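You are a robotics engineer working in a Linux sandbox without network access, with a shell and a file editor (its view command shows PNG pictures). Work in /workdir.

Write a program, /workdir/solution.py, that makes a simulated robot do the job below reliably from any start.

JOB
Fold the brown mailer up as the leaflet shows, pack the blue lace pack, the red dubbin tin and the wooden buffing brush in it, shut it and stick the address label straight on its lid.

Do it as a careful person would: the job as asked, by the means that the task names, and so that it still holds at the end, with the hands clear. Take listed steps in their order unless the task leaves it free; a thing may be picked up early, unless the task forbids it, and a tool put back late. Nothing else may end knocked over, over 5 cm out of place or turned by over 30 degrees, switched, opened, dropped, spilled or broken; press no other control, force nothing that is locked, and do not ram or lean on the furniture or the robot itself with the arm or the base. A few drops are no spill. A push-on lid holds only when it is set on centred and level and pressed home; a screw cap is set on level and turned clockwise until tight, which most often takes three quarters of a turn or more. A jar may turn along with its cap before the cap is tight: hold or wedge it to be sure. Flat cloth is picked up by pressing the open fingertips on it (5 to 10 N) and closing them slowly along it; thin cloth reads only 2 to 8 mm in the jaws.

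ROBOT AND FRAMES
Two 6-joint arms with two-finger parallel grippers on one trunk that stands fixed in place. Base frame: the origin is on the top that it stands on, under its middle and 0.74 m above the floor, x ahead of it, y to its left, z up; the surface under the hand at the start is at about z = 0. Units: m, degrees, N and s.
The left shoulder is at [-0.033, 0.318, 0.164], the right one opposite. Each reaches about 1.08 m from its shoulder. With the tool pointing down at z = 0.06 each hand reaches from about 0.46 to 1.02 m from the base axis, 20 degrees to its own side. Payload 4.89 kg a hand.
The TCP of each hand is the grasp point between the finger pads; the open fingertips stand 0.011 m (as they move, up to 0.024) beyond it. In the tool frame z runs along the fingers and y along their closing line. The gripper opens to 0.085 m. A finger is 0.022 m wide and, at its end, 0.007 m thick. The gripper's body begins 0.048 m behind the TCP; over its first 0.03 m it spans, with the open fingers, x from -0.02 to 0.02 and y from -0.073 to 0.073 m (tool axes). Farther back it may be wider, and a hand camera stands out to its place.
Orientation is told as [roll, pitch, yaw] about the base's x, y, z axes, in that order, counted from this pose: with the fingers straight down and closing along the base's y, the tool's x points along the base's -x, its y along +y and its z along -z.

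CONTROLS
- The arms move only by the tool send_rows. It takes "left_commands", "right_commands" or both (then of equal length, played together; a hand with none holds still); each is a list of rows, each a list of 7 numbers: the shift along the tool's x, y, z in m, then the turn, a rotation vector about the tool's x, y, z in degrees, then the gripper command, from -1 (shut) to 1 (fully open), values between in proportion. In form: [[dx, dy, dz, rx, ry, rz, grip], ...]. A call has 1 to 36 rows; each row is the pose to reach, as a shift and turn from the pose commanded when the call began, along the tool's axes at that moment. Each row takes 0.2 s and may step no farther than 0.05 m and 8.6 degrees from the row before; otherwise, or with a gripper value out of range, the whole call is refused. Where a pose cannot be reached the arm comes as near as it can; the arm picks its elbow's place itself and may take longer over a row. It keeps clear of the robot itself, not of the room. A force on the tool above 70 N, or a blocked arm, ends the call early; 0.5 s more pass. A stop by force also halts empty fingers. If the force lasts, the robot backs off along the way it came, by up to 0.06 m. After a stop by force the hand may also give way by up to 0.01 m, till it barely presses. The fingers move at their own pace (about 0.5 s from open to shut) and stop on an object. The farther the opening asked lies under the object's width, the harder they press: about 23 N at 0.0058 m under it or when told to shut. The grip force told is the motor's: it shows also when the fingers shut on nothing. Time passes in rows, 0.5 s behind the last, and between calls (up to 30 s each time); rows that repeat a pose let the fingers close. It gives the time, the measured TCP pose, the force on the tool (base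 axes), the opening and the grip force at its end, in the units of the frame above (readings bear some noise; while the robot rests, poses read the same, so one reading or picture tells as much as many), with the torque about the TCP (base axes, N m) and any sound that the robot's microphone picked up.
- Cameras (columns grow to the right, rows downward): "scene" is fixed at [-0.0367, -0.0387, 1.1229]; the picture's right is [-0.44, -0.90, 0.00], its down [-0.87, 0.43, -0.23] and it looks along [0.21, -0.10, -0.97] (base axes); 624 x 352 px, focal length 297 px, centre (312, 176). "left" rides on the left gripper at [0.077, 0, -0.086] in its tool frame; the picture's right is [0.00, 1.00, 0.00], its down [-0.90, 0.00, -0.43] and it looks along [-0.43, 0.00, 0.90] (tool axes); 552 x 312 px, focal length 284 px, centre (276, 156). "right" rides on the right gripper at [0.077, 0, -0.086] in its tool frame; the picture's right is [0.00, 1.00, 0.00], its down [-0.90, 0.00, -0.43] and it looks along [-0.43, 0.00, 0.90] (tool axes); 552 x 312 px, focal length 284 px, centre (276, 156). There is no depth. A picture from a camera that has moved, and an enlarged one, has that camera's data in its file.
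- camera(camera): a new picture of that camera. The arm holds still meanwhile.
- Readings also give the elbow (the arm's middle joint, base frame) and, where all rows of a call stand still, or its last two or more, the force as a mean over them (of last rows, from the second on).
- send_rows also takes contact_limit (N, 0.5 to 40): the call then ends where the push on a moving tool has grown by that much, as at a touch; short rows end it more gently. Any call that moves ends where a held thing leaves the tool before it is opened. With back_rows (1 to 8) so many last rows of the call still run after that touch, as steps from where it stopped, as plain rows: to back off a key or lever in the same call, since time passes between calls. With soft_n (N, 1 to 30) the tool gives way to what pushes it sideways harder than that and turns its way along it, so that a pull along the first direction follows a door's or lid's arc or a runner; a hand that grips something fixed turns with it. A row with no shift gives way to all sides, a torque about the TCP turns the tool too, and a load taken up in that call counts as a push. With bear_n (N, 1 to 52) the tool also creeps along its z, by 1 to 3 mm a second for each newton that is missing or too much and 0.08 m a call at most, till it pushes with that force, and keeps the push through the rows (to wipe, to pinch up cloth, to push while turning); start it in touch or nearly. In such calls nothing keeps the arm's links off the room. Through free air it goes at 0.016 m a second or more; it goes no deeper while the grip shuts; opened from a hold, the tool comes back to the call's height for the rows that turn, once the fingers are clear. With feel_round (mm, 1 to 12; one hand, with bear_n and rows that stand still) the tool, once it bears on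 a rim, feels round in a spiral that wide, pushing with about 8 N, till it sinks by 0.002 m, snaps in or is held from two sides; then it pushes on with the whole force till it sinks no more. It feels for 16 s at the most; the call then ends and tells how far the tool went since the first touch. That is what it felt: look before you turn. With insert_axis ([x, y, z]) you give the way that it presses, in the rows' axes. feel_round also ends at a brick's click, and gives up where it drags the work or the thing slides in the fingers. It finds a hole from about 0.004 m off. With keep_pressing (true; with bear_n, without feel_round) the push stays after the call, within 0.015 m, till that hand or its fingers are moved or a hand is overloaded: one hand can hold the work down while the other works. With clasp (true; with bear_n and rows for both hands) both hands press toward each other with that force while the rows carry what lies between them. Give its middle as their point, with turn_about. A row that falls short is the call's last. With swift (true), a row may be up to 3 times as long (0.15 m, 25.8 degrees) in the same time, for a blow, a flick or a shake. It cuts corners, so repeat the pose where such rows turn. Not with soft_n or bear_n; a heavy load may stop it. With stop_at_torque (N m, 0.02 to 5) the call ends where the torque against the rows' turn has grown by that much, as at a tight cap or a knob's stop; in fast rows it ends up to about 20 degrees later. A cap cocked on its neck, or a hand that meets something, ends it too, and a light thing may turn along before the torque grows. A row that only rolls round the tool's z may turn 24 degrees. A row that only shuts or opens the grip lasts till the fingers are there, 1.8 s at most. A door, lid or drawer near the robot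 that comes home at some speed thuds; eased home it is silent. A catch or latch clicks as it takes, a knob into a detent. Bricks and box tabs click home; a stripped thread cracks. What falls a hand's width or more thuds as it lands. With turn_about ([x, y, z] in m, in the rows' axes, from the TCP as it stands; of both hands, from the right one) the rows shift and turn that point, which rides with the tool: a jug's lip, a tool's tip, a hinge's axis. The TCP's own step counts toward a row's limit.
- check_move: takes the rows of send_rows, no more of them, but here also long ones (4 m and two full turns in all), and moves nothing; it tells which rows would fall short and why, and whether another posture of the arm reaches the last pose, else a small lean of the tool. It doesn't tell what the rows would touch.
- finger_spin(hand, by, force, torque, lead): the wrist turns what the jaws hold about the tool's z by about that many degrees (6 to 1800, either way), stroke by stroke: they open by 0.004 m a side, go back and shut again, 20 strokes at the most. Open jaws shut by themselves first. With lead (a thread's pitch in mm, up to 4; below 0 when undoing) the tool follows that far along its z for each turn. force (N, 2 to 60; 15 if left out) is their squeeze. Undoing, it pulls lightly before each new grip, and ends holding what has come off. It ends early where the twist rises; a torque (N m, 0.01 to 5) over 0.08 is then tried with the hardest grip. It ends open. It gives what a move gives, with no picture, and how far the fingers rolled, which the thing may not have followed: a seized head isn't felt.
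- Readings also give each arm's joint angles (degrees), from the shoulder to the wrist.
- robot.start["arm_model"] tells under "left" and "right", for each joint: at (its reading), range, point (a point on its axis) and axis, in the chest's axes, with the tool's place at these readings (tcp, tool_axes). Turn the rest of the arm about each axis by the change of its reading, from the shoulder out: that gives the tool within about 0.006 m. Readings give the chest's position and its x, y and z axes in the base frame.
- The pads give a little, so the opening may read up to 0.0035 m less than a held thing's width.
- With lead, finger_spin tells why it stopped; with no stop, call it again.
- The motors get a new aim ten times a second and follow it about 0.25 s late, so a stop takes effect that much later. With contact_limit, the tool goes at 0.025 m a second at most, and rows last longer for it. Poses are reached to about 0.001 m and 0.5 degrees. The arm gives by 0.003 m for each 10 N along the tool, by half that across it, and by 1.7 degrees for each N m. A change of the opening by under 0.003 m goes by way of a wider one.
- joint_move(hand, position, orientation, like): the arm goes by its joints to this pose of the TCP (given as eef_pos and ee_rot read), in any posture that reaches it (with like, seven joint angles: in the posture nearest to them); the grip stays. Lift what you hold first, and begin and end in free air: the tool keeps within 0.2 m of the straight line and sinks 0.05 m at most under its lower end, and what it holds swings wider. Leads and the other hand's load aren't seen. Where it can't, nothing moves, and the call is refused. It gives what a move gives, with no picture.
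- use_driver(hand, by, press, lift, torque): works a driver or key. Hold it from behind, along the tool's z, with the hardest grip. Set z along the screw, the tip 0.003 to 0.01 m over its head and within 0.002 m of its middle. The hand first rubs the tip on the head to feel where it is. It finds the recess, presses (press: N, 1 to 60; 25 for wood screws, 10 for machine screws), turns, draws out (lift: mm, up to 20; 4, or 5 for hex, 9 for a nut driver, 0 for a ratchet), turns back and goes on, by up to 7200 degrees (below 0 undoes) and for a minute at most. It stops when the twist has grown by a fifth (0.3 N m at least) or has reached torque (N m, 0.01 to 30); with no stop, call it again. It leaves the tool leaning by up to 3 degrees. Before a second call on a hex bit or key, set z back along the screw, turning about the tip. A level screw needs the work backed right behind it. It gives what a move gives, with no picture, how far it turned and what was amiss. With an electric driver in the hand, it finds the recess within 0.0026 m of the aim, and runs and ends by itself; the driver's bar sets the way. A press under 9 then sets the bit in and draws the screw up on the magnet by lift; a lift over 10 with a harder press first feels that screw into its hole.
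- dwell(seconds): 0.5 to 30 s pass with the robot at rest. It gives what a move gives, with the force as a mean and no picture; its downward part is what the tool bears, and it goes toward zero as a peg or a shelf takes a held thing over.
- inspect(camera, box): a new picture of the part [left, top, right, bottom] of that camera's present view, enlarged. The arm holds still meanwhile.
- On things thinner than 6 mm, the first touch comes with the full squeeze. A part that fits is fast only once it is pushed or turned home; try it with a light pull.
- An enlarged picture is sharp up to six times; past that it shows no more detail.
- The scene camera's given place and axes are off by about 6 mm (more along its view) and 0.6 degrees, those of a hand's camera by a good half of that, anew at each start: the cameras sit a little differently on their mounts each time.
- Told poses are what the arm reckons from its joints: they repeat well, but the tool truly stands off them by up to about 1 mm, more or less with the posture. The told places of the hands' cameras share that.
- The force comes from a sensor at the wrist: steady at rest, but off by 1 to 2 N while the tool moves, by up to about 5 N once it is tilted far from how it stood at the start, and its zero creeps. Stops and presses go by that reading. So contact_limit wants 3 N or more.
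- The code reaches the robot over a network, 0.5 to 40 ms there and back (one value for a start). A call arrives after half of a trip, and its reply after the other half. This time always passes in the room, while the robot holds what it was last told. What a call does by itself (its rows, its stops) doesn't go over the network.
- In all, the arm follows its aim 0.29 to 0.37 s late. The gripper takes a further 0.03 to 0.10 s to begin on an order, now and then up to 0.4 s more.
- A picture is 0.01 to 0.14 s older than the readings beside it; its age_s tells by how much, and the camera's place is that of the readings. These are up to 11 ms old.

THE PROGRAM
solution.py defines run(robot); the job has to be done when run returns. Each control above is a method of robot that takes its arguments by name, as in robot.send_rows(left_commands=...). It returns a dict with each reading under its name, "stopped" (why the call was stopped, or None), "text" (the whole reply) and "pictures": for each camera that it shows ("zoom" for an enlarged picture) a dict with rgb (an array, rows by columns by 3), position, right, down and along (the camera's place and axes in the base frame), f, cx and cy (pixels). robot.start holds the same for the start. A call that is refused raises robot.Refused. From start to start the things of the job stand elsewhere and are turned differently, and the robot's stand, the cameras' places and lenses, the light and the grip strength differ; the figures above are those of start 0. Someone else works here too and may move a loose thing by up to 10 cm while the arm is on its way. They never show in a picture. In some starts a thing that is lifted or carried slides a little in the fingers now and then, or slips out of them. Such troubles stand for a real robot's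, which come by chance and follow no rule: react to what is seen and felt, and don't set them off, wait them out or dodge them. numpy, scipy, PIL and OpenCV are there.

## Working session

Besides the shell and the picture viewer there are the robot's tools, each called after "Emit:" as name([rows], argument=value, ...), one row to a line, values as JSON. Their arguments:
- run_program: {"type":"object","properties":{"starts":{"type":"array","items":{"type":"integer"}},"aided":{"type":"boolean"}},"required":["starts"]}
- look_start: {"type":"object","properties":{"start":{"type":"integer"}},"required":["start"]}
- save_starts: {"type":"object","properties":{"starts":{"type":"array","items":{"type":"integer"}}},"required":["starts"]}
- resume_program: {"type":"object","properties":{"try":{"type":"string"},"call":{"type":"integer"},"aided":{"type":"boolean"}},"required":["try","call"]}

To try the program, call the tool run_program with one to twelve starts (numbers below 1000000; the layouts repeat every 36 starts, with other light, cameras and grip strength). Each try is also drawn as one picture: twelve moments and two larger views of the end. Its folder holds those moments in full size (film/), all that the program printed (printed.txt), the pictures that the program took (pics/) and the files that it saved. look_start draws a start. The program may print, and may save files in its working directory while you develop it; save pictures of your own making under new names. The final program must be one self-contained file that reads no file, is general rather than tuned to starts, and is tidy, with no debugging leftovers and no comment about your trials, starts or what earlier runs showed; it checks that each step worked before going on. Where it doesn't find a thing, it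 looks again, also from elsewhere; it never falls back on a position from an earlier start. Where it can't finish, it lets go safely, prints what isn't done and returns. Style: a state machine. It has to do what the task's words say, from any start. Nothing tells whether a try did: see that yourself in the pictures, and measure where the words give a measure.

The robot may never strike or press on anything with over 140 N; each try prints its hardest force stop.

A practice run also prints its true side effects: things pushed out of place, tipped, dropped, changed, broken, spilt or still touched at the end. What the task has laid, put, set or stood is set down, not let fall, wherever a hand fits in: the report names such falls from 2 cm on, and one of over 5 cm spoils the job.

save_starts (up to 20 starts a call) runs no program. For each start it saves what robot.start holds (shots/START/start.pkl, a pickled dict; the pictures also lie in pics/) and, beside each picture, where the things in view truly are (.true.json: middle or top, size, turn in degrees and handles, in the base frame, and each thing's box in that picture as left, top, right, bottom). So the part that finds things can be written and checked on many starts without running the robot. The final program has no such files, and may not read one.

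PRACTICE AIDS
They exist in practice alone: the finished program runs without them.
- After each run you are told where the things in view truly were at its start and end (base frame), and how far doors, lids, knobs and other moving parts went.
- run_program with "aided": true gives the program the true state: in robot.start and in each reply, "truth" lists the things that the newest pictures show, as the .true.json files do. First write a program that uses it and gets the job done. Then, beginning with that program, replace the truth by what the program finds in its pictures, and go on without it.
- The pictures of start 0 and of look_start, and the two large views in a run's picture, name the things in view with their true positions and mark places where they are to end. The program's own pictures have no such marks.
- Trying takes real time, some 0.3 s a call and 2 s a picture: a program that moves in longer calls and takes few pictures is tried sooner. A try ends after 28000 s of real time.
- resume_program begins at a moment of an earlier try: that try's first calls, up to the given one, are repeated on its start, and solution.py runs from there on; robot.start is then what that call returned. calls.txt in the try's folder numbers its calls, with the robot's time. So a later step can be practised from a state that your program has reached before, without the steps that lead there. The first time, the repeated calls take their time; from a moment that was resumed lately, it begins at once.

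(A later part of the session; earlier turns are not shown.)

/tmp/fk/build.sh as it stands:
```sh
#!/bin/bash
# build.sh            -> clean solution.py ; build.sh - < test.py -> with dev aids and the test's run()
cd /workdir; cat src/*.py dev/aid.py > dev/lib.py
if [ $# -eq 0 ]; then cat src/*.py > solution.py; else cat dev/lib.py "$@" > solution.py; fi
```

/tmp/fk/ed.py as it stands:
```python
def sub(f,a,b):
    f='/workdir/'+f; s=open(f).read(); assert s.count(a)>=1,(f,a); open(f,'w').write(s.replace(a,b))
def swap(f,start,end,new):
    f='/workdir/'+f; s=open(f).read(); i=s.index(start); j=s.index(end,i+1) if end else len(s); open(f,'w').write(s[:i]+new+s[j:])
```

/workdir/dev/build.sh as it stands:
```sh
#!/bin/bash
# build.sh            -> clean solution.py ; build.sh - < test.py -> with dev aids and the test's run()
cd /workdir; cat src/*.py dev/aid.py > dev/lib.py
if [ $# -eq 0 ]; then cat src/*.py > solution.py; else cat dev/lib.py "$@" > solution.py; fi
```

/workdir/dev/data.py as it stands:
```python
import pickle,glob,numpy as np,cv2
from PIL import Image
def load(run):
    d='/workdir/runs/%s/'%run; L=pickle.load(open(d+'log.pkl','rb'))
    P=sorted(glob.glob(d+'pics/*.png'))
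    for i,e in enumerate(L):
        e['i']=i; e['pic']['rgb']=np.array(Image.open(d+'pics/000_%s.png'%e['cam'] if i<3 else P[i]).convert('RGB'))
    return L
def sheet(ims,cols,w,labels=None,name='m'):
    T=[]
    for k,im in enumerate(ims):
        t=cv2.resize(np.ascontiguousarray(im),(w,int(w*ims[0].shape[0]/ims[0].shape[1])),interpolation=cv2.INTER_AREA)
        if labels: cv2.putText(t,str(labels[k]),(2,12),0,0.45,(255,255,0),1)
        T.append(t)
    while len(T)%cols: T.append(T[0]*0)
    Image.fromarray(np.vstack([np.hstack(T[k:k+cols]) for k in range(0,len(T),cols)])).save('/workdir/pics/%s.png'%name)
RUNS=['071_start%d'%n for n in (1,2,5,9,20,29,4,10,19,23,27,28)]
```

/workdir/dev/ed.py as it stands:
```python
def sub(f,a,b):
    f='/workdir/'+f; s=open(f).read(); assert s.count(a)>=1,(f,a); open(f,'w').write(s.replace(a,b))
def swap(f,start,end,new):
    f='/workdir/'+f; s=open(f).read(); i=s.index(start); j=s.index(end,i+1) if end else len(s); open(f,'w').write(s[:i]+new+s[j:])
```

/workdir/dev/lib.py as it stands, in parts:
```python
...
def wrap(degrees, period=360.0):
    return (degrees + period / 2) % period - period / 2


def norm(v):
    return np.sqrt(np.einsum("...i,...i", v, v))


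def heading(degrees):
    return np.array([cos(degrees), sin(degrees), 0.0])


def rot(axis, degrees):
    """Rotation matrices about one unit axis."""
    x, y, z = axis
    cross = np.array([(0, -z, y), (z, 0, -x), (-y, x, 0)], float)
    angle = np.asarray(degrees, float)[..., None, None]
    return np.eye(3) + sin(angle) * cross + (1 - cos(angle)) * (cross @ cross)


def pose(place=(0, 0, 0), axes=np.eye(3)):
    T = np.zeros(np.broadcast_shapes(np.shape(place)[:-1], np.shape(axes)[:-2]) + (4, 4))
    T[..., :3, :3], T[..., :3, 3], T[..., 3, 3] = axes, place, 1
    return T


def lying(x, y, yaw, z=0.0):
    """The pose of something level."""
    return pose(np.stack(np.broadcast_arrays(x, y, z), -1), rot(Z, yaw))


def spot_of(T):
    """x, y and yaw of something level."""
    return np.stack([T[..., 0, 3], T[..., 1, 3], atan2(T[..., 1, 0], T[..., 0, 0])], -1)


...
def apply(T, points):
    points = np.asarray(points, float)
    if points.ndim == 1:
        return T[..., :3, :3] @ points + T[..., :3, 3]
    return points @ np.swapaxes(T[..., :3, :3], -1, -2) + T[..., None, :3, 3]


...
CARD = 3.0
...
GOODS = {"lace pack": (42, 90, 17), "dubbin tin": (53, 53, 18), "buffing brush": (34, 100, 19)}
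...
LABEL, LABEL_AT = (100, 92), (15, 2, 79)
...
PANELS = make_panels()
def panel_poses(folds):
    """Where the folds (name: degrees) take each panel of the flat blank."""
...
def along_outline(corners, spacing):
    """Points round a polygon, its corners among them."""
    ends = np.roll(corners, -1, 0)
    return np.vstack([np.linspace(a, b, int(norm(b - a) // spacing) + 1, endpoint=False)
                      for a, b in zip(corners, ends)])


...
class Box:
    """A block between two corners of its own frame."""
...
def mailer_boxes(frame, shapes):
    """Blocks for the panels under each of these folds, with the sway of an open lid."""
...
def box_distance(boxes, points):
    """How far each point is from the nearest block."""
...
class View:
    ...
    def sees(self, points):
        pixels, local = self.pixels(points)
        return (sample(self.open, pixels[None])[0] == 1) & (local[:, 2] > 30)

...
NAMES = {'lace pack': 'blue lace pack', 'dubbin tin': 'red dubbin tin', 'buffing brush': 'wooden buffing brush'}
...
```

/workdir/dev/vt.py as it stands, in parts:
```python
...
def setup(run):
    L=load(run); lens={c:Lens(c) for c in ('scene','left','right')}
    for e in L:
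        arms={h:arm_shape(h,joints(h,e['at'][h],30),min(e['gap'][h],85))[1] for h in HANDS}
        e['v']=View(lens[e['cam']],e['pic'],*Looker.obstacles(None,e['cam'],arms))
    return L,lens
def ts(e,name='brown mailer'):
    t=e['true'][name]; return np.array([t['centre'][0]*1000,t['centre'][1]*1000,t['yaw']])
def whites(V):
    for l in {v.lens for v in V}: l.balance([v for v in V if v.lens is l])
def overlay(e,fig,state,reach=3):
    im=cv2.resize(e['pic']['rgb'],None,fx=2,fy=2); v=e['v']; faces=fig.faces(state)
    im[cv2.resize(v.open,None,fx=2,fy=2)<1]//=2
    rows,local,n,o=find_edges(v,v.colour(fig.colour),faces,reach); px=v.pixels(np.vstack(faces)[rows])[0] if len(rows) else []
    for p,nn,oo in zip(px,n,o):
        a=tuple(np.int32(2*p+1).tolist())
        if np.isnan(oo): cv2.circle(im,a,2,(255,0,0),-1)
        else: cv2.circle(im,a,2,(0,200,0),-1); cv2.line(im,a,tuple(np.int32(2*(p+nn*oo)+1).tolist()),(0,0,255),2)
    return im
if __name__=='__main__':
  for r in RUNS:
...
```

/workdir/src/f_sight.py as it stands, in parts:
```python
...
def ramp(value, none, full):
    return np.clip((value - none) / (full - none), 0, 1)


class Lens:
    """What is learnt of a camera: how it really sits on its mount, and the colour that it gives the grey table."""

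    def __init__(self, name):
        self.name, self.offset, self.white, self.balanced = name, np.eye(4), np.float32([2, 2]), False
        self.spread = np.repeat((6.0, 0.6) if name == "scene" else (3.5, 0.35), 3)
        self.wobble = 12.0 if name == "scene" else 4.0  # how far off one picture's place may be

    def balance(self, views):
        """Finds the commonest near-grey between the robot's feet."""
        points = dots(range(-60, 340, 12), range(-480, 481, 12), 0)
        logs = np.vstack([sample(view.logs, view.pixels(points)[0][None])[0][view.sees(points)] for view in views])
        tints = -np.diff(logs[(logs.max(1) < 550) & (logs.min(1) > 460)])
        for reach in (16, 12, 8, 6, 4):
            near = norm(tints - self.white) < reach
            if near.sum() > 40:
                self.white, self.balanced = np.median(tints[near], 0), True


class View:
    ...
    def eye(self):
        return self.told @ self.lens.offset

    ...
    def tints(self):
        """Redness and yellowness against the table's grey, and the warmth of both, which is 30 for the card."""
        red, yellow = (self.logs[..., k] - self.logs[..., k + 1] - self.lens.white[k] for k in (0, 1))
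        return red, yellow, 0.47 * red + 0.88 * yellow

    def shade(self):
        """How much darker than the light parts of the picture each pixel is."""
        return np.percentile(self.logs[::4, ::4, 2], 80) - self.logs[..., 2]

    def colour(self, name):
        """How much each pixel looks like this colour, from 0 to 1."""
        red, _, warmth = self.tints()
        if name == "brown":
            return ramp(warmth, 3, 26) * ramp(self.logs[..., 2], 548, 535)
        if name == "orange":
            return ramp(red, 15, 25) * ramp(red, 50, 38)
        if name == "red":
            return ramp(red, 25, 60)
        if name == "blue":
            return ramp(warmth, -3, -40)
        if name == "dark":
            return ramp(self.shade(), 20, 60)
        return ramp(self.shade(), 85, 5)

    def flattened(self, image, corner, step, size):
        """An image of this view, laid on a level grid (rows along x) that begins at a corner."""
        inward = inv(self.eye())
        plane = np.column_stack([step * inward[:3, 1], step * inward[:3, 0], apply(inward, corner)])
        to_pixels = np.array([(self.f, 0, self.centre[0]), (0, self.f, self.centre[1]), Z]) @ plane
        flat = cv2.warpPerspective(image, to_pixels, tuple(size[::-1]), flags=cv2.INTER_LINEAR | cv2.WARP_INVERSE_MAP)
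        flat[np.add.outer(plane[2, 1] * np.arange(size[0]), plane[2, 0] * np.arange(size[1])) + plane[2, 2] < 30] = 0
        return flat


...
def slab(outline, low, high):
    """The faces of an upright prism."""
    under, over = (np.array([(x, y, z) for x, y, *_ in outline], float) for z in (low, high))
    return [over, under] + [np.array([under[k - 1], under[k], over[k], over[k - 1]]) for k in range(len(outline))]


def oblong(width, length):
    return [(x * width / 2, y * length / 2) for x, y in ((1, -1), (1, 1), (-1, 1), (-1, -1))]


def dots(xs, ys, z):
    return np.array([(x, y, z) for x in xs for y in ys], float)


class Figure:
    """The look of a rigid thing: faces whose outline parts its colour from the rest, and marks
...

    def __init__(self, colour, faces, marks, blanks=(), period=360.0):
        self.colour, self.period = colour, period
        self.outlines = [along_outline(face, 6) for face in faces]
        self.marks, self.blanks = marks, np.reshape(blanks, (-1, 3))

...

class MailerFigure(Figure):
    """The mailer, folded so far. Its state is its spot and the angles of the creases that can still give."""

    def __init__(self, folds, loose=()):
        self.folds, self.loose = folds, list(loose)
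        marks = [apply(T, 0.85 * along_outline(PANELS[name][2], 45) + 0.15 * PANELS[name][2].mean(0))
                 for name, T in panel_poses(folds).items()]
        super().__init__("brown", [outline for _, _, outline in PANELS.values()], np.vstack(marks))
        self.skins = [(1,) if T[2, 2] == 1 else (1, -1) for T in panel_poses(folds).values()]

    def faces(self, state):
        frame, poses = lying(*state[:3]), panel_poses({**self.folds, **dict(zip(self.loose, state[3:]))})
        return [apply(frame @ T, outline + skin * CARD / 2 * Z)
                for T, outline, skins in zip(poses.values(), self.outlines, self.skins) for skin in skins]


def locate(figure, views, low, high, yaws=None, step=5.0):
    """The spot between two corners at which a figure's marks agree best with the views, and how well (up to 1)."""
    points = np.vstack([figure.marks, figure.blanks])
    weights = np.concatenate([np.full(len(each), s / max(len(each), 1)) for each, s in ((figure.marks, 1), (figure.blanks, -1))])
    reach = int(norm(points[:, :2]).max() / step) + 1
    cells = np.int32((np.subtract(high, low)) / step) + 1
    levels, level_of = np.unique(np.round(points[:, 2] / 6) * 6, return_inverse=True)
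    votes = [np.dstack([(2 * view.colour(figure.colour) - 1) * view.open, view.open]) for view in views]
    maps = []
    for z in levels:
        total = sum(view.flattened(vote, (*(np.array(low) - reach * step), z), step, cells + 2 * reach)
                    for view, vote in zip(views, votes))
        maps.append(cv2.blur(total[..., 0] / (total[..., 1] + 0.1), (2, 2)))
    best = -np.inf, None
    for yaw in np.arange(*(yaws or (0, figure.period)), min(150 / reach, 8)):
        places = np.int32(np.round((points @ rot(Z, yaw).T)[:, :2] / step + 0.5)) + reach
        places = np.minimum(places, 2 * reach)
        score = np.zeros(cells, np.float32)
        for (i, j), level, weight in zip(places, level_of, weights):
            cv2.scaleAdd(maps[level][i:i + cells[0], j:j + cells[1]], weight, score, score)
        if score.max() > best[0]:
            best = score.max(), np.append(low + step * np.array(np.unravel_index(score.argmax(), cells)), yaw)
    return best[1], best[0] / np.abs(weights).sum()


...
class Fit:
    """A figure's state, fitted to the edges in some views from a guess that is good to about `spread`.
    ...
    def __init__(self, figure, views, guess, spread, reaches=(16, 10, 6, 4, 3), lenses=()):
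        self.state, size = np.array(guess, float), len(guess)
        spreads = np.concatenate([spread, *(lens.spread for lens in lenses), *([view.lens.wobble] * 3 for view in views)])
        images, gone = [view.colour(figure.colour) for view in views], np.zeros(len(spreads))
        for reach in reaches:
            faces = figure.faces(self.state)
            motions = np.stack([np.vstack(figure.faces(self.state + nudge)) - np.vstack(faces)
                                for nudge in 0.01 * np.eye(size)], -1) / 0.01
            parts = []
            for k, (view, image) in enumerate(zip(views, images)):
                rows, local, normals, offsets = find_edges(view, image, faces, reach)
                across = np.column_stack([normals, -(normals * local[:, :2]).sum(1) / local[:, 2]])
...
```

View /workdir/pics/m.png

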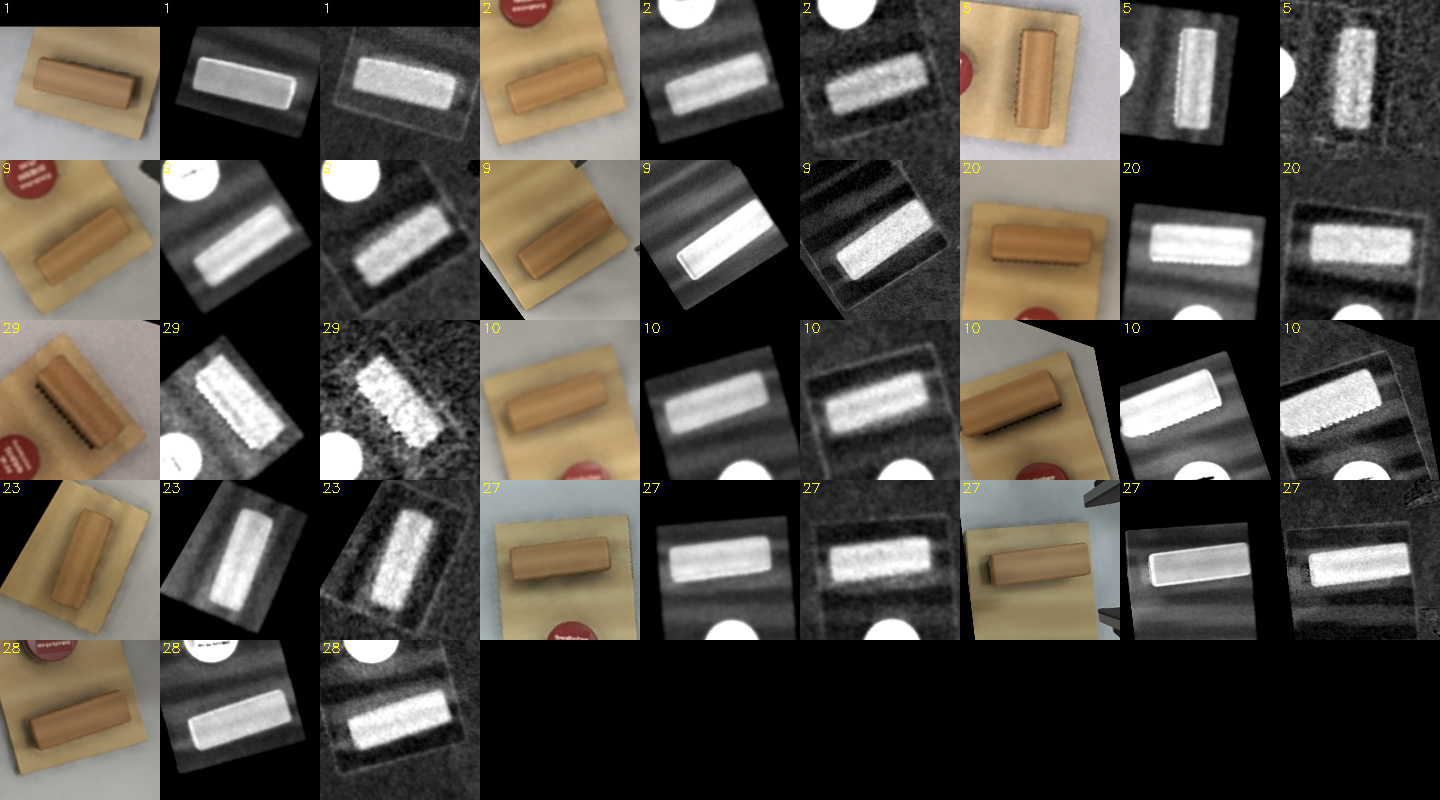

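```bash
cd /workdir/dev && cat > /tmp/e.py <<'E'
from ed import *
f='src/f_sight.py'
swap(f,'    def colour(self, name):','    def flattened','''    def colour(self, name):
        """How much each pixel looks like this colour, from 0 to 1."""
        return COLOURS[name](self, *self.tints())

''')
sub(f,'''class Lens:''','''COLOURS = {
    "brown": lambda view, red, yellow, warmth: ramp(warmth, 3, 26) * ramp(view.logs[..., 2], 548, 535),
    "pale": lambda view, red, yellow, warmth: ramp(warmth, 24, 1),
    "orange": lambda view, red, yellow, warmth: ramp(red - 0.2 * yellow, 8, 19) * ramp(red, 50, 38),
    "red": lambda view, red, yellow, warmth: ramp(red - 0.6 * yellow, 8, 45),
    "blue": lambda view, red, yellow, warmth: ramp(warmth, -3, -40),
    "cream": lambda view, red, yellow, warmth: ramp(yellow, 0, 5),
    "grey": lambda view, red, yellow, warmth: ramp(np.hypot(cv2.blur(red, (5, 5)) / 2, cv2.blur(yellow, (5, 5))), 4.5, 1.5),
    "vivid": lambda view, red, yellow, warmth: ramp(np.hypot(red, yellow), 10, 25),
    "dark": lambda view, red, yellow, warmth: ramp(view.shade(), 20, 60) * ramp(warmth, 16, 6),
    "light": lambda view, red, yellow, warmth: ramp(view.shade(), 85, 5),
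}


class Lens:''')
swap(f,'class MailerFigure','def locate','''class MailerFigure(Figure):
    """The mailer, folded so far. Its state is its spot and the angles of the creases that can still give."""

    def __init__(self, folds, loose=()):
        self.folds, self.loose = folds, list(loose)
        marks = [apply(T, 0.85 * along_outline(PANELS[name][2], 45) + 0.15 * PANELS[name][2].mean(0))
                 for name, T in panel_poses(folds).items()]
        around = dots(range(-300, 301, 25), range(-175, 351, 25), 0)
        off = box_distance(mailer_boxes(np.eye(4), [folds]), around)
        super().__init__("brown", [outline for _, _, outline in PANELS.values()], np.vstack(marks),
                         around[(off > 14) & (off < 40)], 360)
        self.skins = [(1,) if T[2, 2] == 1 else (1, -1) for T in panel_poses(folds).values()]

    def faces(self, state):
        frame, poses = lying(*state[:3]), panel_poses({**self.folds, **dict(zip(self.loose, state[3:]))})
        return [apply(frame @ T, outline + skin * CARD / 2 * Z)
                for T, outline, skins in zip(poses.values(), self.outlines, self.skins) for skin in skins]


def slab_figure(colour, outline, low, high, border=8.0, period=180.0):
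    faces = slab(outline, low, high)
    rim = along_outline(faces[0], 2 * border)
    inside, outside = (rim * (*(1 + s * border / np.max(outline, 0)), 1) for s in (-0.8, 1.5))
    return Figure(colour, faces, inside, outside, period)


def goods_figure(name, level):
    width, length, height = GOODS[name]
    if name == "dubbin tin":
        return slab_figure("red", [width / 2 * heading(a)[:2] for a in range(0, 360, 12)], level, level + height, period=1)
    colour, bare = ("blue", 0) if name == "lace pack" else ("orange", 8)
    return slab_figure(colour, oblong(width, length), level + bare, level + height)


def label_figure(colour, z):
    return Figure(colour, slab(oblong(*LABEL), z, z)[:1], dots((-44, 44), range(-40, 41, 20), z),
                  dots((-60, 60), range(-40, 41, 20), z), 180)


# The feeder's frame is under the middle of its label, and the leaflet's under its lower edge.
BOARD_TOP, FEEDER_TOP, LEAFLET_FACE = 9.0, 75.3, pose(axes=rot(X, 60.5))
FIGURES = {
    "leaflet": Figure("brown", [apply(LEAFLET_FACE @ pose(151.5 * Y), slab(oblong(420, 303), 0, 0)[0])],
                      apply(LEAFLET_FACE, dots(range(-162, 163, 81), (65, 195), 0)),
                      apply(LEAFLET_FACE, dots(range(-162, 163, 54), (15, 145, 255), 0)), edge_colour="cream"),
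    "board": slab_figure("brown", oblong(140, 270), 0, BOARD_TOP, 14),
    "feeder": Figure("dark", slab(np.add(oblong(120, 110), (0, 40)), 0, FEEDER_TOP),
                     dots(range(-48, 49, 24), (58, 70, 84), FEEDER_TOP),
                     np.vstack([dots((-80, -35, 0, 35, 80), (-5, 15, 32), FEEDER_TOP), dots((-80, 0, 80), (115,), FEEDER_TOP)])),
}
BLOCKS = {
    "leaflet": [Box(LEAFLET_FACE, (-210, -80, -170), (210, 305, 0))],
    "board": [Box(np.eye(4), (-70, -135, 0), (70, 135, 29))],
    "feeder": [Box(np.eye(4), (-60, -16, 0), (60, 95, FEEDER_TOP)), Box(np.eye(4), (-50, -47, 68), (50, 46, 76))],
}


''')
sub(f,'''blanks=(), period=360.0):
        self.colour, self.period = colour, period''','''blanks, period=360.0, edge_colour=None):
        self.colour, self.edge_colour, self.period = colour, edge_colour or colour, period''')
sub(f,"marks, np.reshape(blanks, (-1, 3))","marks, blanks")
sub(f,"s / max(len(each), 1)","s / len(each)")
sub(f,"[view.colour(figure.colour) for view in views], np.zeros","[view.colour(figure.edge_colour) for view in views], np.zeros")
sub('dev/vt.py','v.colour(fig.colour)','v.colour(fig.edge_colour)')
sub(f,'''def locate(''','''def mosaic(views, votes, corner, step, size):
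    """The mean of the views' votes (value times weight, weight) on a level grid, and their weight."""
    total = sum(view.flattened(vote, corner, step, size) for view, vote in zip(views, votes))
    return total[..., 0] / (total[..., 1] + 0.1), total[..., 1]


def colour_votes(views, colour):
    return [np.dstack([(2 * view.colour(colour) - 1) * view.open, view.open]) for view in views]


def table_extent(views):
    """The lowest and highest x and y at which the views show the grey table."""
    corner, step = np.array([-800.0, -1600.0]), 5
    votes = [vote * (view.logs.max(2, keepdims=True) < 552) for view, vote in zip(views, colour_votes(views, "grey"))]
    grey = np.uint8(mosaic(views, votes, (*corner, 0), step, (360, 640))[0] > 0.1)
    grey = cv2.morphologyEx(grey, cv2.MORPH_OPEN, np.ones((9, 9)))
    spans = [np.flatnonzero(grey.sum(axis) * step > 160) for axis in (1, 0)]
    return np.array([corner + step * np.array([span[end] if len(span) else -low / step for span, low in zip(spans, corner)])
                     for end in (0, -1)])


def locate(''')
swap(f,'    votes = [np.dstack([(2 * view.colour(figure.colour)','    best = -np.inf, None','''    votes = colour_votes(views, figure.colour)
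    maps = [cv2.blur(mosaic(views, votes, (*(np.array(low) - reach * step), z), step, cells + 2 * reach)[0], (2, 2))
            for z in levels]
''')
swap('dev/vt.py',"if __name__","",'''def tp(e,n):
    if n=='mailer': return ts(e)
    if n=='leaflet': return spot_of(lying(*ts(e,'mailer leaflet'))@pose((0,-96,0)))
    if n=='feeder': return spot_of(lying(*ts(e,'label feeder'))@pose((0,-36.3,0)))
    if n=='board': return ts(e,'goods board')
    return ts(e,NAMES[n])+(0,0,90)
def err(s,t,p=360): return np.append(s[:2]-t[:2],wrap(s[2]-t[2],p))
def calibrated(r):
    L,lens=setup(r); S=[e for e in L if e['tag'] in('start','survey','calib')]; V=[e['v'] for e in S]; whites(V); fig=MailerFigure({})
    f=Fit(fig,V,ts(S[-1]),(15,15,5),(25,16,10),lenses=list(lens.values()))
    for l in lens.values(): l.wobble=0.7
    f=Fit(fig,V,f.state,(15,15,5),(8,6,4,3),lenses=list(lens.values()))
    return L,lens,f,S
if __name__=='__main__':
  for r in RUNS:
    L,lens,f,S=calibrated(r); e=S[-1]
    if len(S)<8: continue
    V=[x['v'] for x in S if x['tag']!='calib']; H=[v for v in V if v.lens.name!='scene']
    t=time.time(); tab=table_extent(H)
    print(r,'cal',err(f.state,ts(e)),'%.2f'%f.share,'table',tab.ravel(),table_extent(V).ravel(),'t%.1f'%(time.time()-t))
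    out=''
    for n,fig in [('mailer',MailerFigure({}))]+list(FIGURES.items())+[(n,goods_figure(n,9)) for n in GOODS]:
        t=time.time(); spot,sc=locate(fig,H,*tab,step=5 if n in GOODS else 10); g=Fit(fig,H,spot,(10,10,6))
        out+='   %s %.2f %s>%s %.2f t%.1f\\n'%(n[:4],sc,err(spot,tp(e,n),fig.period).round(),err(g.state,tp(e,n),fig.period),g.share,time.time()-t)
    print(out.replace('\\n','').replace('. ',' ').replace('  ',' '))
''')
E
PYTHONPATH=. python /tmp/e.py; ./build.sh; pkill -STOP -f fake.py; python vt.py; pkill -CONT -f fake.py
```

```text
071_start1 cal [-0.2  0.1 -0.1] 0.95 table [-420. -880.  390. 1020.] [-420. -880.  390. 1020.] t0.4
  mail 0.68 [-6 4 0.]>[-0  0.3 -0.1] 0.95 t0.2  leaf 0.42 [ 1 19 2.]>[ 0.5 0.7 -0.2] 0.61 t0.1  boar 0.88 [ 2 1 -3.]>[ 0.8 -0.5 -0 ] 0.99 t0.2  feed 0.81 [-104 -104 -156.]>[-109.9 -103.7 -160.8] 0.18 t0.1  lace 0.85 [ 3 -4 0.]>[ 0.6 -0.8 -0.4] 0.98 t0.1  dubb 0.86 [3 1 0.]>[ 0.9 -0.6 0.3] 0.91 t0.1  buff 0.78 [0 1 1.]>[ 0.1 -0.1 0.2] 0.97 t0.1
071_start2 cal [ 0.3 -0.3  0.1] 0.89 table [-420. -975.  390. 1020.] [-420. -975.  390. 1010.] t0.6
  mail 0.66 [-2 2 2.]>[ 0.4 -0.7 0 ] 0.88 t0.5  leaf 0.51 [ 4 10 -1.]>[ 0.3 -2.2 -0.2] 0.47 t0.1  boar 0.83 [-2 2 5.]>[-0.1 -0.6 0.3] 0.99 t0.2  feed 0.82 [ 0 -1 -2.]>[ 3.6 -1.7 0.3] 0.70 t0.1  lace 0.86 [ 0 -3 4.]>[-1.1 -0.7 1.5] 0.87 t0.1  dubb 0.85 [-3 2 0.]>[-2.2 0.6 0.2] 0.88 t0.1  buff 0.78 [-3 2 -3.]>[-0.3 -0.2 0.6] 0.98 t0.1
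071_start5 cal [-0.9  1.1 -0.2] 0.95 table [-420. -875.  390. 1120.] [-420. -875.  390. 1120.] t0.4
  mail 0.76 [-5 6 2.]>[-1.1 1.3 -0.2] 0.91 t0.2  leaf 0.51 [-3 11 2.]>[-1.1 1  0.5] 0.54 t0.1  boar 0.91 [-2 -3 1.]>[-0.4 0 -0.3] 0.99 t0.1  feed 0.70 [-182 -896  71.]>[-198.9 -925.5  69.7] 0.35 t0.1  lace 0.71 [-1 2 1.]>[-0.8 1.3 -0.3] 0.87 t0.1  dubb 0.89 [-2 3 0.]>[-0.4 1.8 -0.4] 0.98 t0.2  buff 0.78 [-4 -2 2.]>[-1.5 -0.3 -0.1] 0.95 t0.1
071_start9 cal [ 0.3  0.9 -0.1] 0.95 table [-420. -925.  390. 1070.] [-420. -925.  390. 1055.] t0.4
  mail 0.76 [ 2 -4 -1.]>[-0.1 1.2 -0.1] 0.93 t0.2  leaf 0.45 [ 7 1 -4.]>[ 1.3 -0.6 -0.5] 0.59 t0.1  boar 0.77 [ 0 -1 -5.]>[-0.5 1 -0.2] 0.99 t0.9  feed 0.72 [-146 -843  72.]>[-161.6 -867.3  69.5] 0.23 t0.1  lace 0.62 [1 3 3.]>[-0.6 1.2 0.4] 0.80 t0.1  dubb 0.87 [-3 4 0.]>[-0.9 2.9 0.2] 0.94 t0.1  buff 0.72 [-1 1 -4.]>[-0.8 2.2 -0.2] 0.97 t0.1
071_start20 cal [ 0.   1.5 -0.4] 0.89 table [-420. -885.  390. 1020.] [-415. -885.  390. 1020.] t0.4
  mail 0.70 [1 0 0.]>[ 0  1.6 -0.4] 0.90 t0.2  leaf 0.46 [ 3 1 -3.]>[ 1.7 -1.4 -0.3] 0.54 t0.1  boar 0.82 [ 3 -4 3.]>[-0.8 0.6 -0.2] 1.00 t0.1  feed 0.69 [-103 -107 -137.]>[-104 -107.3 -132 ] 0.05 t0.1  lace 0.77 [-1 0 -2.]>[-0.6 0.1 -0.3] 0.94 t0.1  dubb 0.90 [-2 1 0.]>[-2.3 2.6 0.1] 0.91 t0.1  buff 0.82 [ 3 1 -1.]>[-0.1 0.4 -0.1] 0.99 t0.1
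071_start29 cal [-1.3 -0.1  0.1] 0.83 table [-420. -875.  390. 1120.] [-420. -875.  390. 1085.] t0.3
  mail 0.67 [2 5 2.]>[-1.2 0  0 ] 0.85 t0.2  leaf 0.51 [-5 10 -1.]>[ 0.9 -1.1 -0.3] 0.59 t0.1  boar 0.88 [ 2 -6 1.]>[-0.4 0.7 0.2] 1.00 t0.1  feed 0.69 [-188 -881  86.]>[-208.9 -912.1  85.8] 0.22 t0.1  lace 0.78 [-4 0 4.]>[-1.8 1.7 0.4] 0.95 t0.1  dubb 0.91 [-2 1 0.]>[-4.2 3.7 -0.3] 0.79 t0.1  buff 0.76 [ 3 -1 5.]>[0.6 0.4 0.4] 0.98 t0.1
071_start10 cal [ 0.1 -1.1  0.3] 0.97 table [ -90. -925.  720. 1075.] [ -90. -925.  720. 1075.] t0.4
  mail 0.76 [0 0 1.]>[ 0.1 -1.1 0.3] 0.96 t0.2  leaf 0.42 [ -4 -12  0.]>[0.7 0.2 0.3] 0.60 t0.1  boar 0.82 [ 3 5 -3.]>[-0.5 -0.9 -0.4] 1.00 t0.1  feed 0.80 [ 2 -5 2.]>[-0.3 -0.5 -0.1] 0.66 t0.1  lace 0.86 [-4 1 4.]>[ 0.2 -1.4 1.2] 0.93 t0.1  dubb 0.89 [-1 0 0.]>[-0.5 -2.6 0.4] 0.94 t0.1  buff 0.85 [ 0 0 -3.]>[ 0  0.2 -0 ] 0.98 t0.1
071_start23 cal [0.6 0.9 0.1] 0.96 table [ -90. -920.  720. 1075.] [ -90. -920.  720. 1075.] t0.4
  mail 0.69 [ 0 0 -1.]>[0.6 1.2 0.1] 0.95 t0.3  leaf 0.47 [ -4 -18  2.]>[0.8 1.5 0.4] 0.70 t0.2  boar 0.93 [ 1 -1 1.]>[ 0.8 1.3 -0.2] 1.00 t0.6  feed 0.85 [-3 2 2.]>[-0.4 2.8 0.6] 0.65 t0.1  lace 0.86 [1 2 1.]>[ 0.6 0.5 -0.4] 0.86 t0.1  dubb 0.92 [1 1 0.]>[-0.1 0  0.3] 0.77 t0.1  buff 0.75 [ 0 -4 2.]>[ 0.4 0.1 -0.1] 0.97 t0.1
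071_start27 cal [1.  1.3 0.1] 0.92 table [  -90. -1020.   720.   975.] [  -90. -1020.   720.   975.] t0.3
  mail 0.75 [ 4 0 -1.]>[1.5 1.1 0.1] 0.86 t0.3  leaf 0.42 [-7 -3 -1.]>[ 1.4 0.2 -0 ] 0.79 t0.2  boar 0.88 [ 4 -2 1.]>[ 2.1 -0.3 0.3] 1.00 t0.1  feed 0.73 [ -5  7 -10.]>[-0.6 0.9 -0.4] 0.58 t0.1  lace 0.88 [-1 2 0.]>[1.6 1.6 0.3] 0.98 t0.1  dubb 0.89 [ 4 -2 0.]>[ 1.2 -1.9 0.1] 0.86 t0.2  buff 0.84 [4 0 1.]>[ 2.8 -0.2 0.3] 0.99 t0.1
071_start28 cal [-0.1 -1.7  0.2] 0.96 table [ -95. -925.  720. 1075.] [ -90. -920.  720. 1075.] t0.5
  mail 0.78 [1 0 2.]>[-0.4 -1.6 0.2] 0.93 t0.3  leaf 0.51 [ -0 -14  0.]>[-0.4 1.6 -0.5] 0.65 t0.1  boar 0.86 [-2 -4 -2.]>[-1.6 0.2 0.1] 0.96 t0.1  feed 0.78 [ 139  35 -180.]>[ 138.1  32.7 -179.9] 0.28 t0.1  lace 0.62 [ 0 -1 5.]>[-1.3 0.1 0.1] 0.65 t0.1  dubb 0.85 [2 0 0.]>[-1.5 -0.8 0.2] 0.86 t0.1  buff 0.84 [-4 -3 -2.]>[-1.6 -0.3 -0 ] 1.00 t0.1
```

```bash
cd /workdir/dev && cat > /tmp/s.py <<'E'
import sys; sys.path.insert(0,'/workdir/dev')
from vt import *
ims=[];lab=[]
for r in RUNS:
    if r[9:] not in ('1','5','20','28','29'): continue
    L,lens,f,S=calibrated(r); e=S[-1]; F=tp(e,'feeder'); n=0
    for x in S:
        v=x['v']
        if x['tag']!='calib' and v.sees(apply(lying(*F),dots((-40,0,40),(0,40,80),75))).mean()>.3 and n<3 and x['cam']!='scene':
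            n+=1; c=np.array([F[0]-220,F[1]-200,75])
            o=cv2.resize(overlay(x,FIGURES['feeder'],F),None,fx=.5,fy=.5,interpolation=cv2.INTER_AREA)
            for im in (o,np.dstack([v.colour('dark')*255*v.open,v.colour('dark')*255,v.colour('dark')*255])):
                ims.append(np.uint8(v.flattened(np.float32(im),c,1.5,(260,260)))); lab.append(r[9:])
sheet(ims,6,260,lab)
E
python /tmp/s.py
```

```text
(no output)
```

View /workdir/pics/m.png

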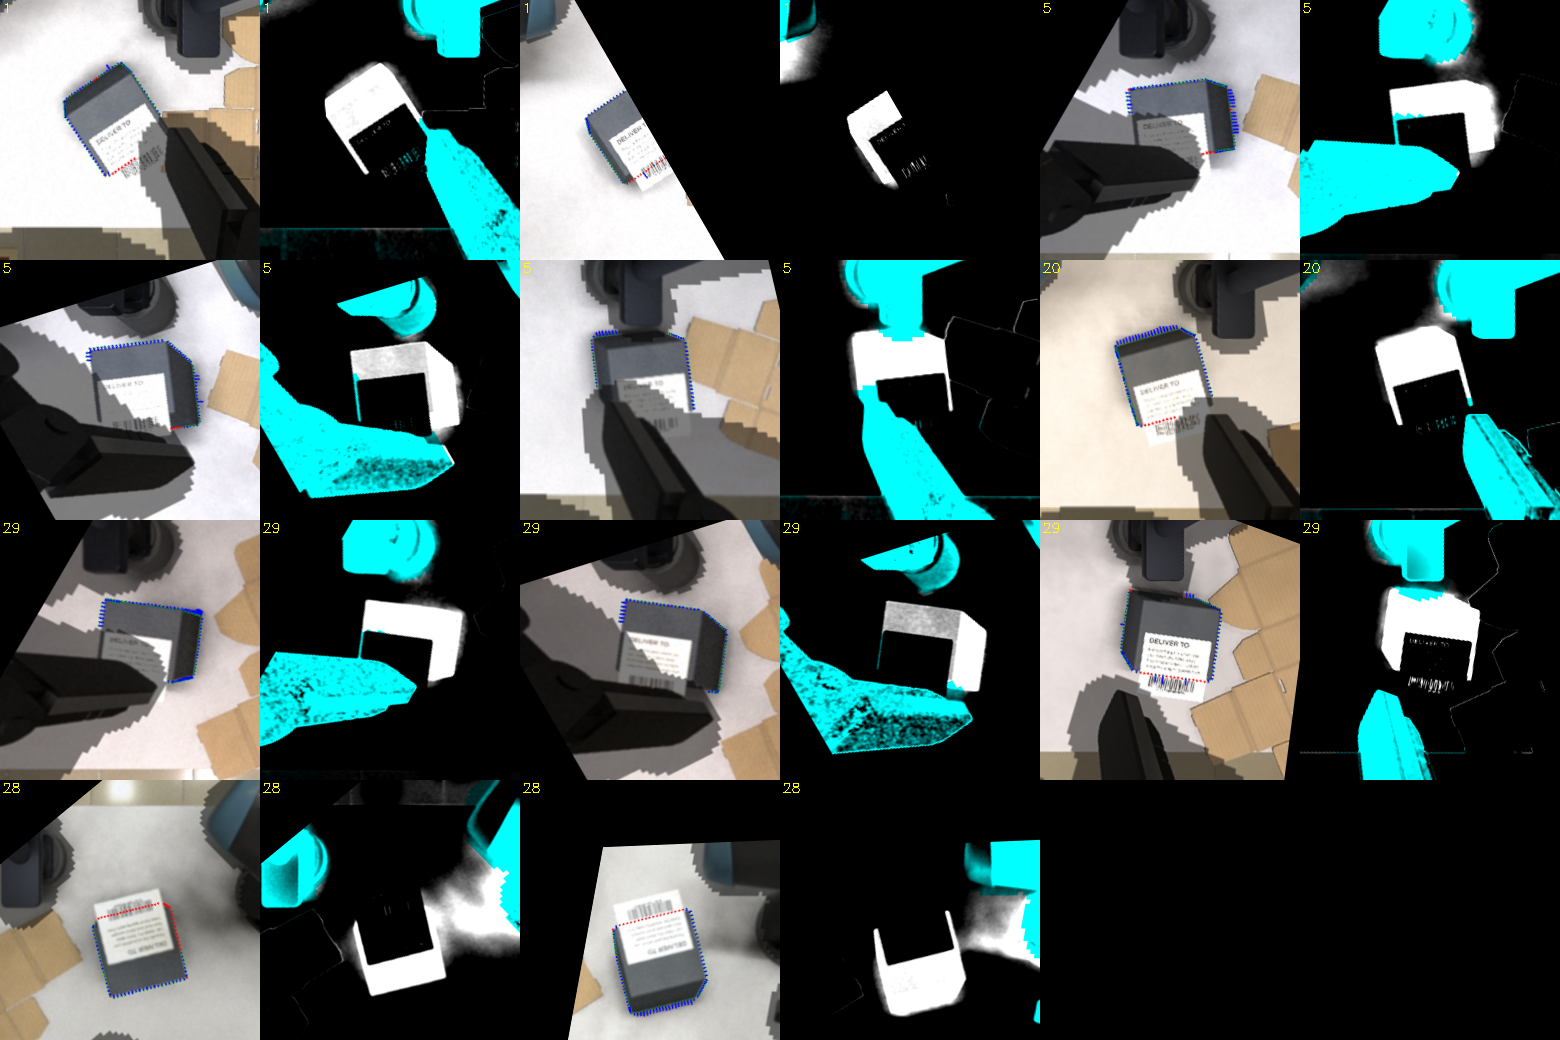

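```bash
cd /workdir/dev && cat > /tmp/e.py <<'E'
from ed import *
f='src/f_sight.py'
sub(f,'ramp(view.shade(), 20, 60) * ramp(warmth, 16, 6)','ramp(view.shade(), 25, 70) * ramp(np.hypot(red, yellow), 32, 20)')
swap(f,'    "feeder": Figure("dark"','}\nBLOCKS','''    "feeder": Figure("dark", slab(oblong(*LABEL), 0, FEEDER_TOP)[:1],
                     np.vstack([dots(range(-50, 51, 25), (55, 85), FEEDER_TOP), dots((-55, 55), (-5, 15, 35), FEEDER_TOP)]),
                     dots((-41, -14, 14, 41), (-10, 14, 38), FEEDER_TOP), edge_colour="light"),
''')
swap(f,'def locate(','    points = np.vstack([figure.marks','''def locate(figure, views, low, high):
    """The few spots between two corners at which a figure's marks agree best with the views, and how well (up to 1)."""
''')
sub(f,'''    reach = int(norm(points[:, :2]).max() / step) + 1
''','''    step = 5 if norm(points[:, :2]).max() < 120 else 10
    reach = int(norm(points[:, :2]).max() / step) + 1
''')
swap(f,'    best = -np.inf, None\n','TAPS =','''    best, yaws = np.full(cells, -np.inf, np.float32), np.zeros(cells)
    for yaw in np.arange(0, figure.period, min(150 / reach, 8)):
        places = np.minimum(np.int32(np.round((points @ rot(Z, yaw).T)[:, :2] / step + 0.5)) + reach, 2 * reach)
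        score = np.zeros(cells, np.float32)
        for (i, j), level, weight in zip(places, level_of, weights):
            cv2.scaleAdd(maps[level][i:i + cells[0], j:j + cells[1]], weight / 2, score, score)
        yaws[score > best], best = yaw, np.maximum(best, score)
    peaks = np.argwhere(best == ndimage.maximum_filter(best, 5))
    peaks = peaks[np.argsort(-best[tuple(peaks.T)])[:4]]
    return [(np.append(low + step * peak, yaws[tuple(peak)]), best[tuple(peak)]) for peak in peaks]


''')
swap('dev/vt.py',"    print(r,'cal'","",'''    fig=FIGURES['feeder']; out=''
    for spot,sc in locate(fig,H,*tab):
        g=Fit(fig,H,spot,(10,10,6)); out+=' | %.2f %s %.2f'%(sc,err(g.state,tp(e,'feeder'),fig.period),g.share)
    print(r,out.replace('. ',' ').replace('  ',' '))
''')
E
PYTHONPATH=. python /tmp/e.py; ./build.sh; python vt.py; cat /tmp/survey.txt | cut -c1-420 | tail -n +5
```

```text
071_start1  | 0.61 [ 0.3 -1.1 -0.5] 0.73 | 0.44 [ 21.3 -25.8 -90.9] 0.24 | 0.42 [-556.2 745.7 -123.4] 0.33 | 0.41 [-556.9 -579.3  55.2] 0.26
071_start2  | 0.69 [ 0.9 -2.2 0.4] 0.70 | 0.62 [-189.9 -811.5  82 ] 0.30 | 0.55 [-159.9 -811.4  82.2] 0.26 | 0.54 [-534.4 368.2 -18.9] 0.38
071_start5  | 0.58 [-0.3 1.5 -0.2] 0.96 | 0.57 [-172 -860.6  83.1] 0.26 | 0.57 [-192 -860.6  83 ] 0.26 | 0.53 [-212 -860.6  83.4] 0.26
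071_start9  | 0.64 [-0.7 1 -0.4] 0.89 | 0.57 [-151.1 -829.5  84.1] 0.26 | 0.56 [-176.1 -829.4  84.3] 0.26 | 0.49 [-519.5 427  -6.7] 0.40
071_start20  | 0.69 [ 1 -2.4 0.4] 0.63 | 0.50 [-157.4 -47.2 179.8] 0.19 | 0.46 [ 1 -2.2 0.2] 0.64 | 0.43 [ 13.3 -30.5 -88.7] 0.19
071_start29  | 0.66 [-1.6 2.4 0.1] 0.76 | 0.58 [-197.9 -854.6  97.9] 0.26 | 0.44 [ 148.2 -445.9 -171.9] 0.14 | 0.44 [ 148.2 -425.9 -171.9] 0.13
071_start10  | 0.77 [ 0.7 -0.7 0.1] 0.59 | 0.53 [-166.4 -253.9 171.9] 0.40 | 0.45 [-166.3 -236.3 171.8] 0.36 | 0.45 [291.9 816.3 82.5] 0.34
071_start23  | 0.74 [ 0.5 -0.1 -0 ] 0.44 | 0.44 [-176.2 125.2  92.3] 0.11 | 0.41 [ 13.8 28.6 -89.9] 0.18 | 0.40 [-18.6 -23  89.3] 0.17
071_start27  | 0.71 [ 1.7 1.2 -0.7] 0.70 | 0.50 [-141.5 -196.3 175.3] 0.37 | 0.46 [321.8 779.2 85.9] 0.33 | 0.46 [-144.3 -418.4 177.1] 0.36
071_start28  | 0.76 [0.4 1.1 0 ] 0.46 | 0.48 [-173.9 -252.9 165.3] 0.33 | 0.45 [ 422.8 -482.2 -81.8] 0.25 | 0.45 [ 92.7 127.3 170.1] 0.10
4: l_42,-168,-68 FRr400 r>282,-188,88 LIr291 r_302,-88,88 BAr74 l>402,332,-92 SIl245 r>362,212,76 SIl645 r>362,272,-92 SIr245 r>362,272,-68 PAr0 PAr0 PAr0 r>382,292,-68 WIl0 r>382,252,52 WIl0 SHl0 LAl117 SMl0 sim 584 cpu 110
0: l_85,-155,-71 r@47,-169,-71 FRr454 l>187,-89,-131 LIr256 r>247,-69,-131 BAr50 r>387,271,-95 SIl245 r>347,211,73 SIl645 r>387,311,-83 SIr245 PAr96 PAr293 PAr0 WIl0 r>327,91,61 WIl0 SHr0 LAl203 SMl0 sim 566 cpu 113
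5: r_255,401,73 r@176,406,43 r_250,328,43 r_325,361,48 FRr228 r>305,201,-24 LIl390 l>285,221,-60 BAl213 l>305,201,-60 SIr366 l>305,201,-120 SIl416 PAl19?? PAl60?? FAIL there is no room for the hands plan/plan_step sim 318 cpu 49
11: l@161,-204,124 l_195,-182,128 FRl386 r>275,-82,-136 LIr24 BAr90 SIl377 r>315,-142,-64 SIr245 PAr0 PAr0 PAr42 WIr0 r>315,-122,-88 WIl0 SHr40 l@314,-102,-88 LAr64 SMl0 sim 462 cpu 60
13: l_180,-242,-155 r@133,-217,-135 l_193,-189,-139 FRr290 r_133,-129,-139 LIl914 r>253,-69,-127 BAr79 SIl306 FAIL there is no room for the hands plan/plan_step sim 211 cpu 83
18: l@57,-211,-99 l_53,-239,-101 l@50,-201,-71 l_37,-160,-68 FRr344 r>317,-180,88 LIr157 r_337,-120,88 BAr50 l>397,300,-92 SIl245 r>377,200,76 SIl705 r>397,280,-92 SIr245 r>397,280,-68 PAr0 PAr0 PAr0 WIl0 r>317,120,-92 WIr0 r>397,120,-140 SHl0 LAl238 SMl0 sim 633 cpu 207
21: l_58,-196,-92 l@38,-195,-92 r@29,-158,-62 FRr352 r>-11,-218,-14 l>249,42,-158 LIr205 r>269,42,-134 BAr69 r>389,262,-98 SIl245 r>389,222,82 SIl657 r>409,342,-86 SIr245 PAr0 r>409,322,-74 PAr0 PAr0 WIl0 r>389,262,46 WIl0 SHl0 LAl119 SMl0 sim 600 cpu 183
```

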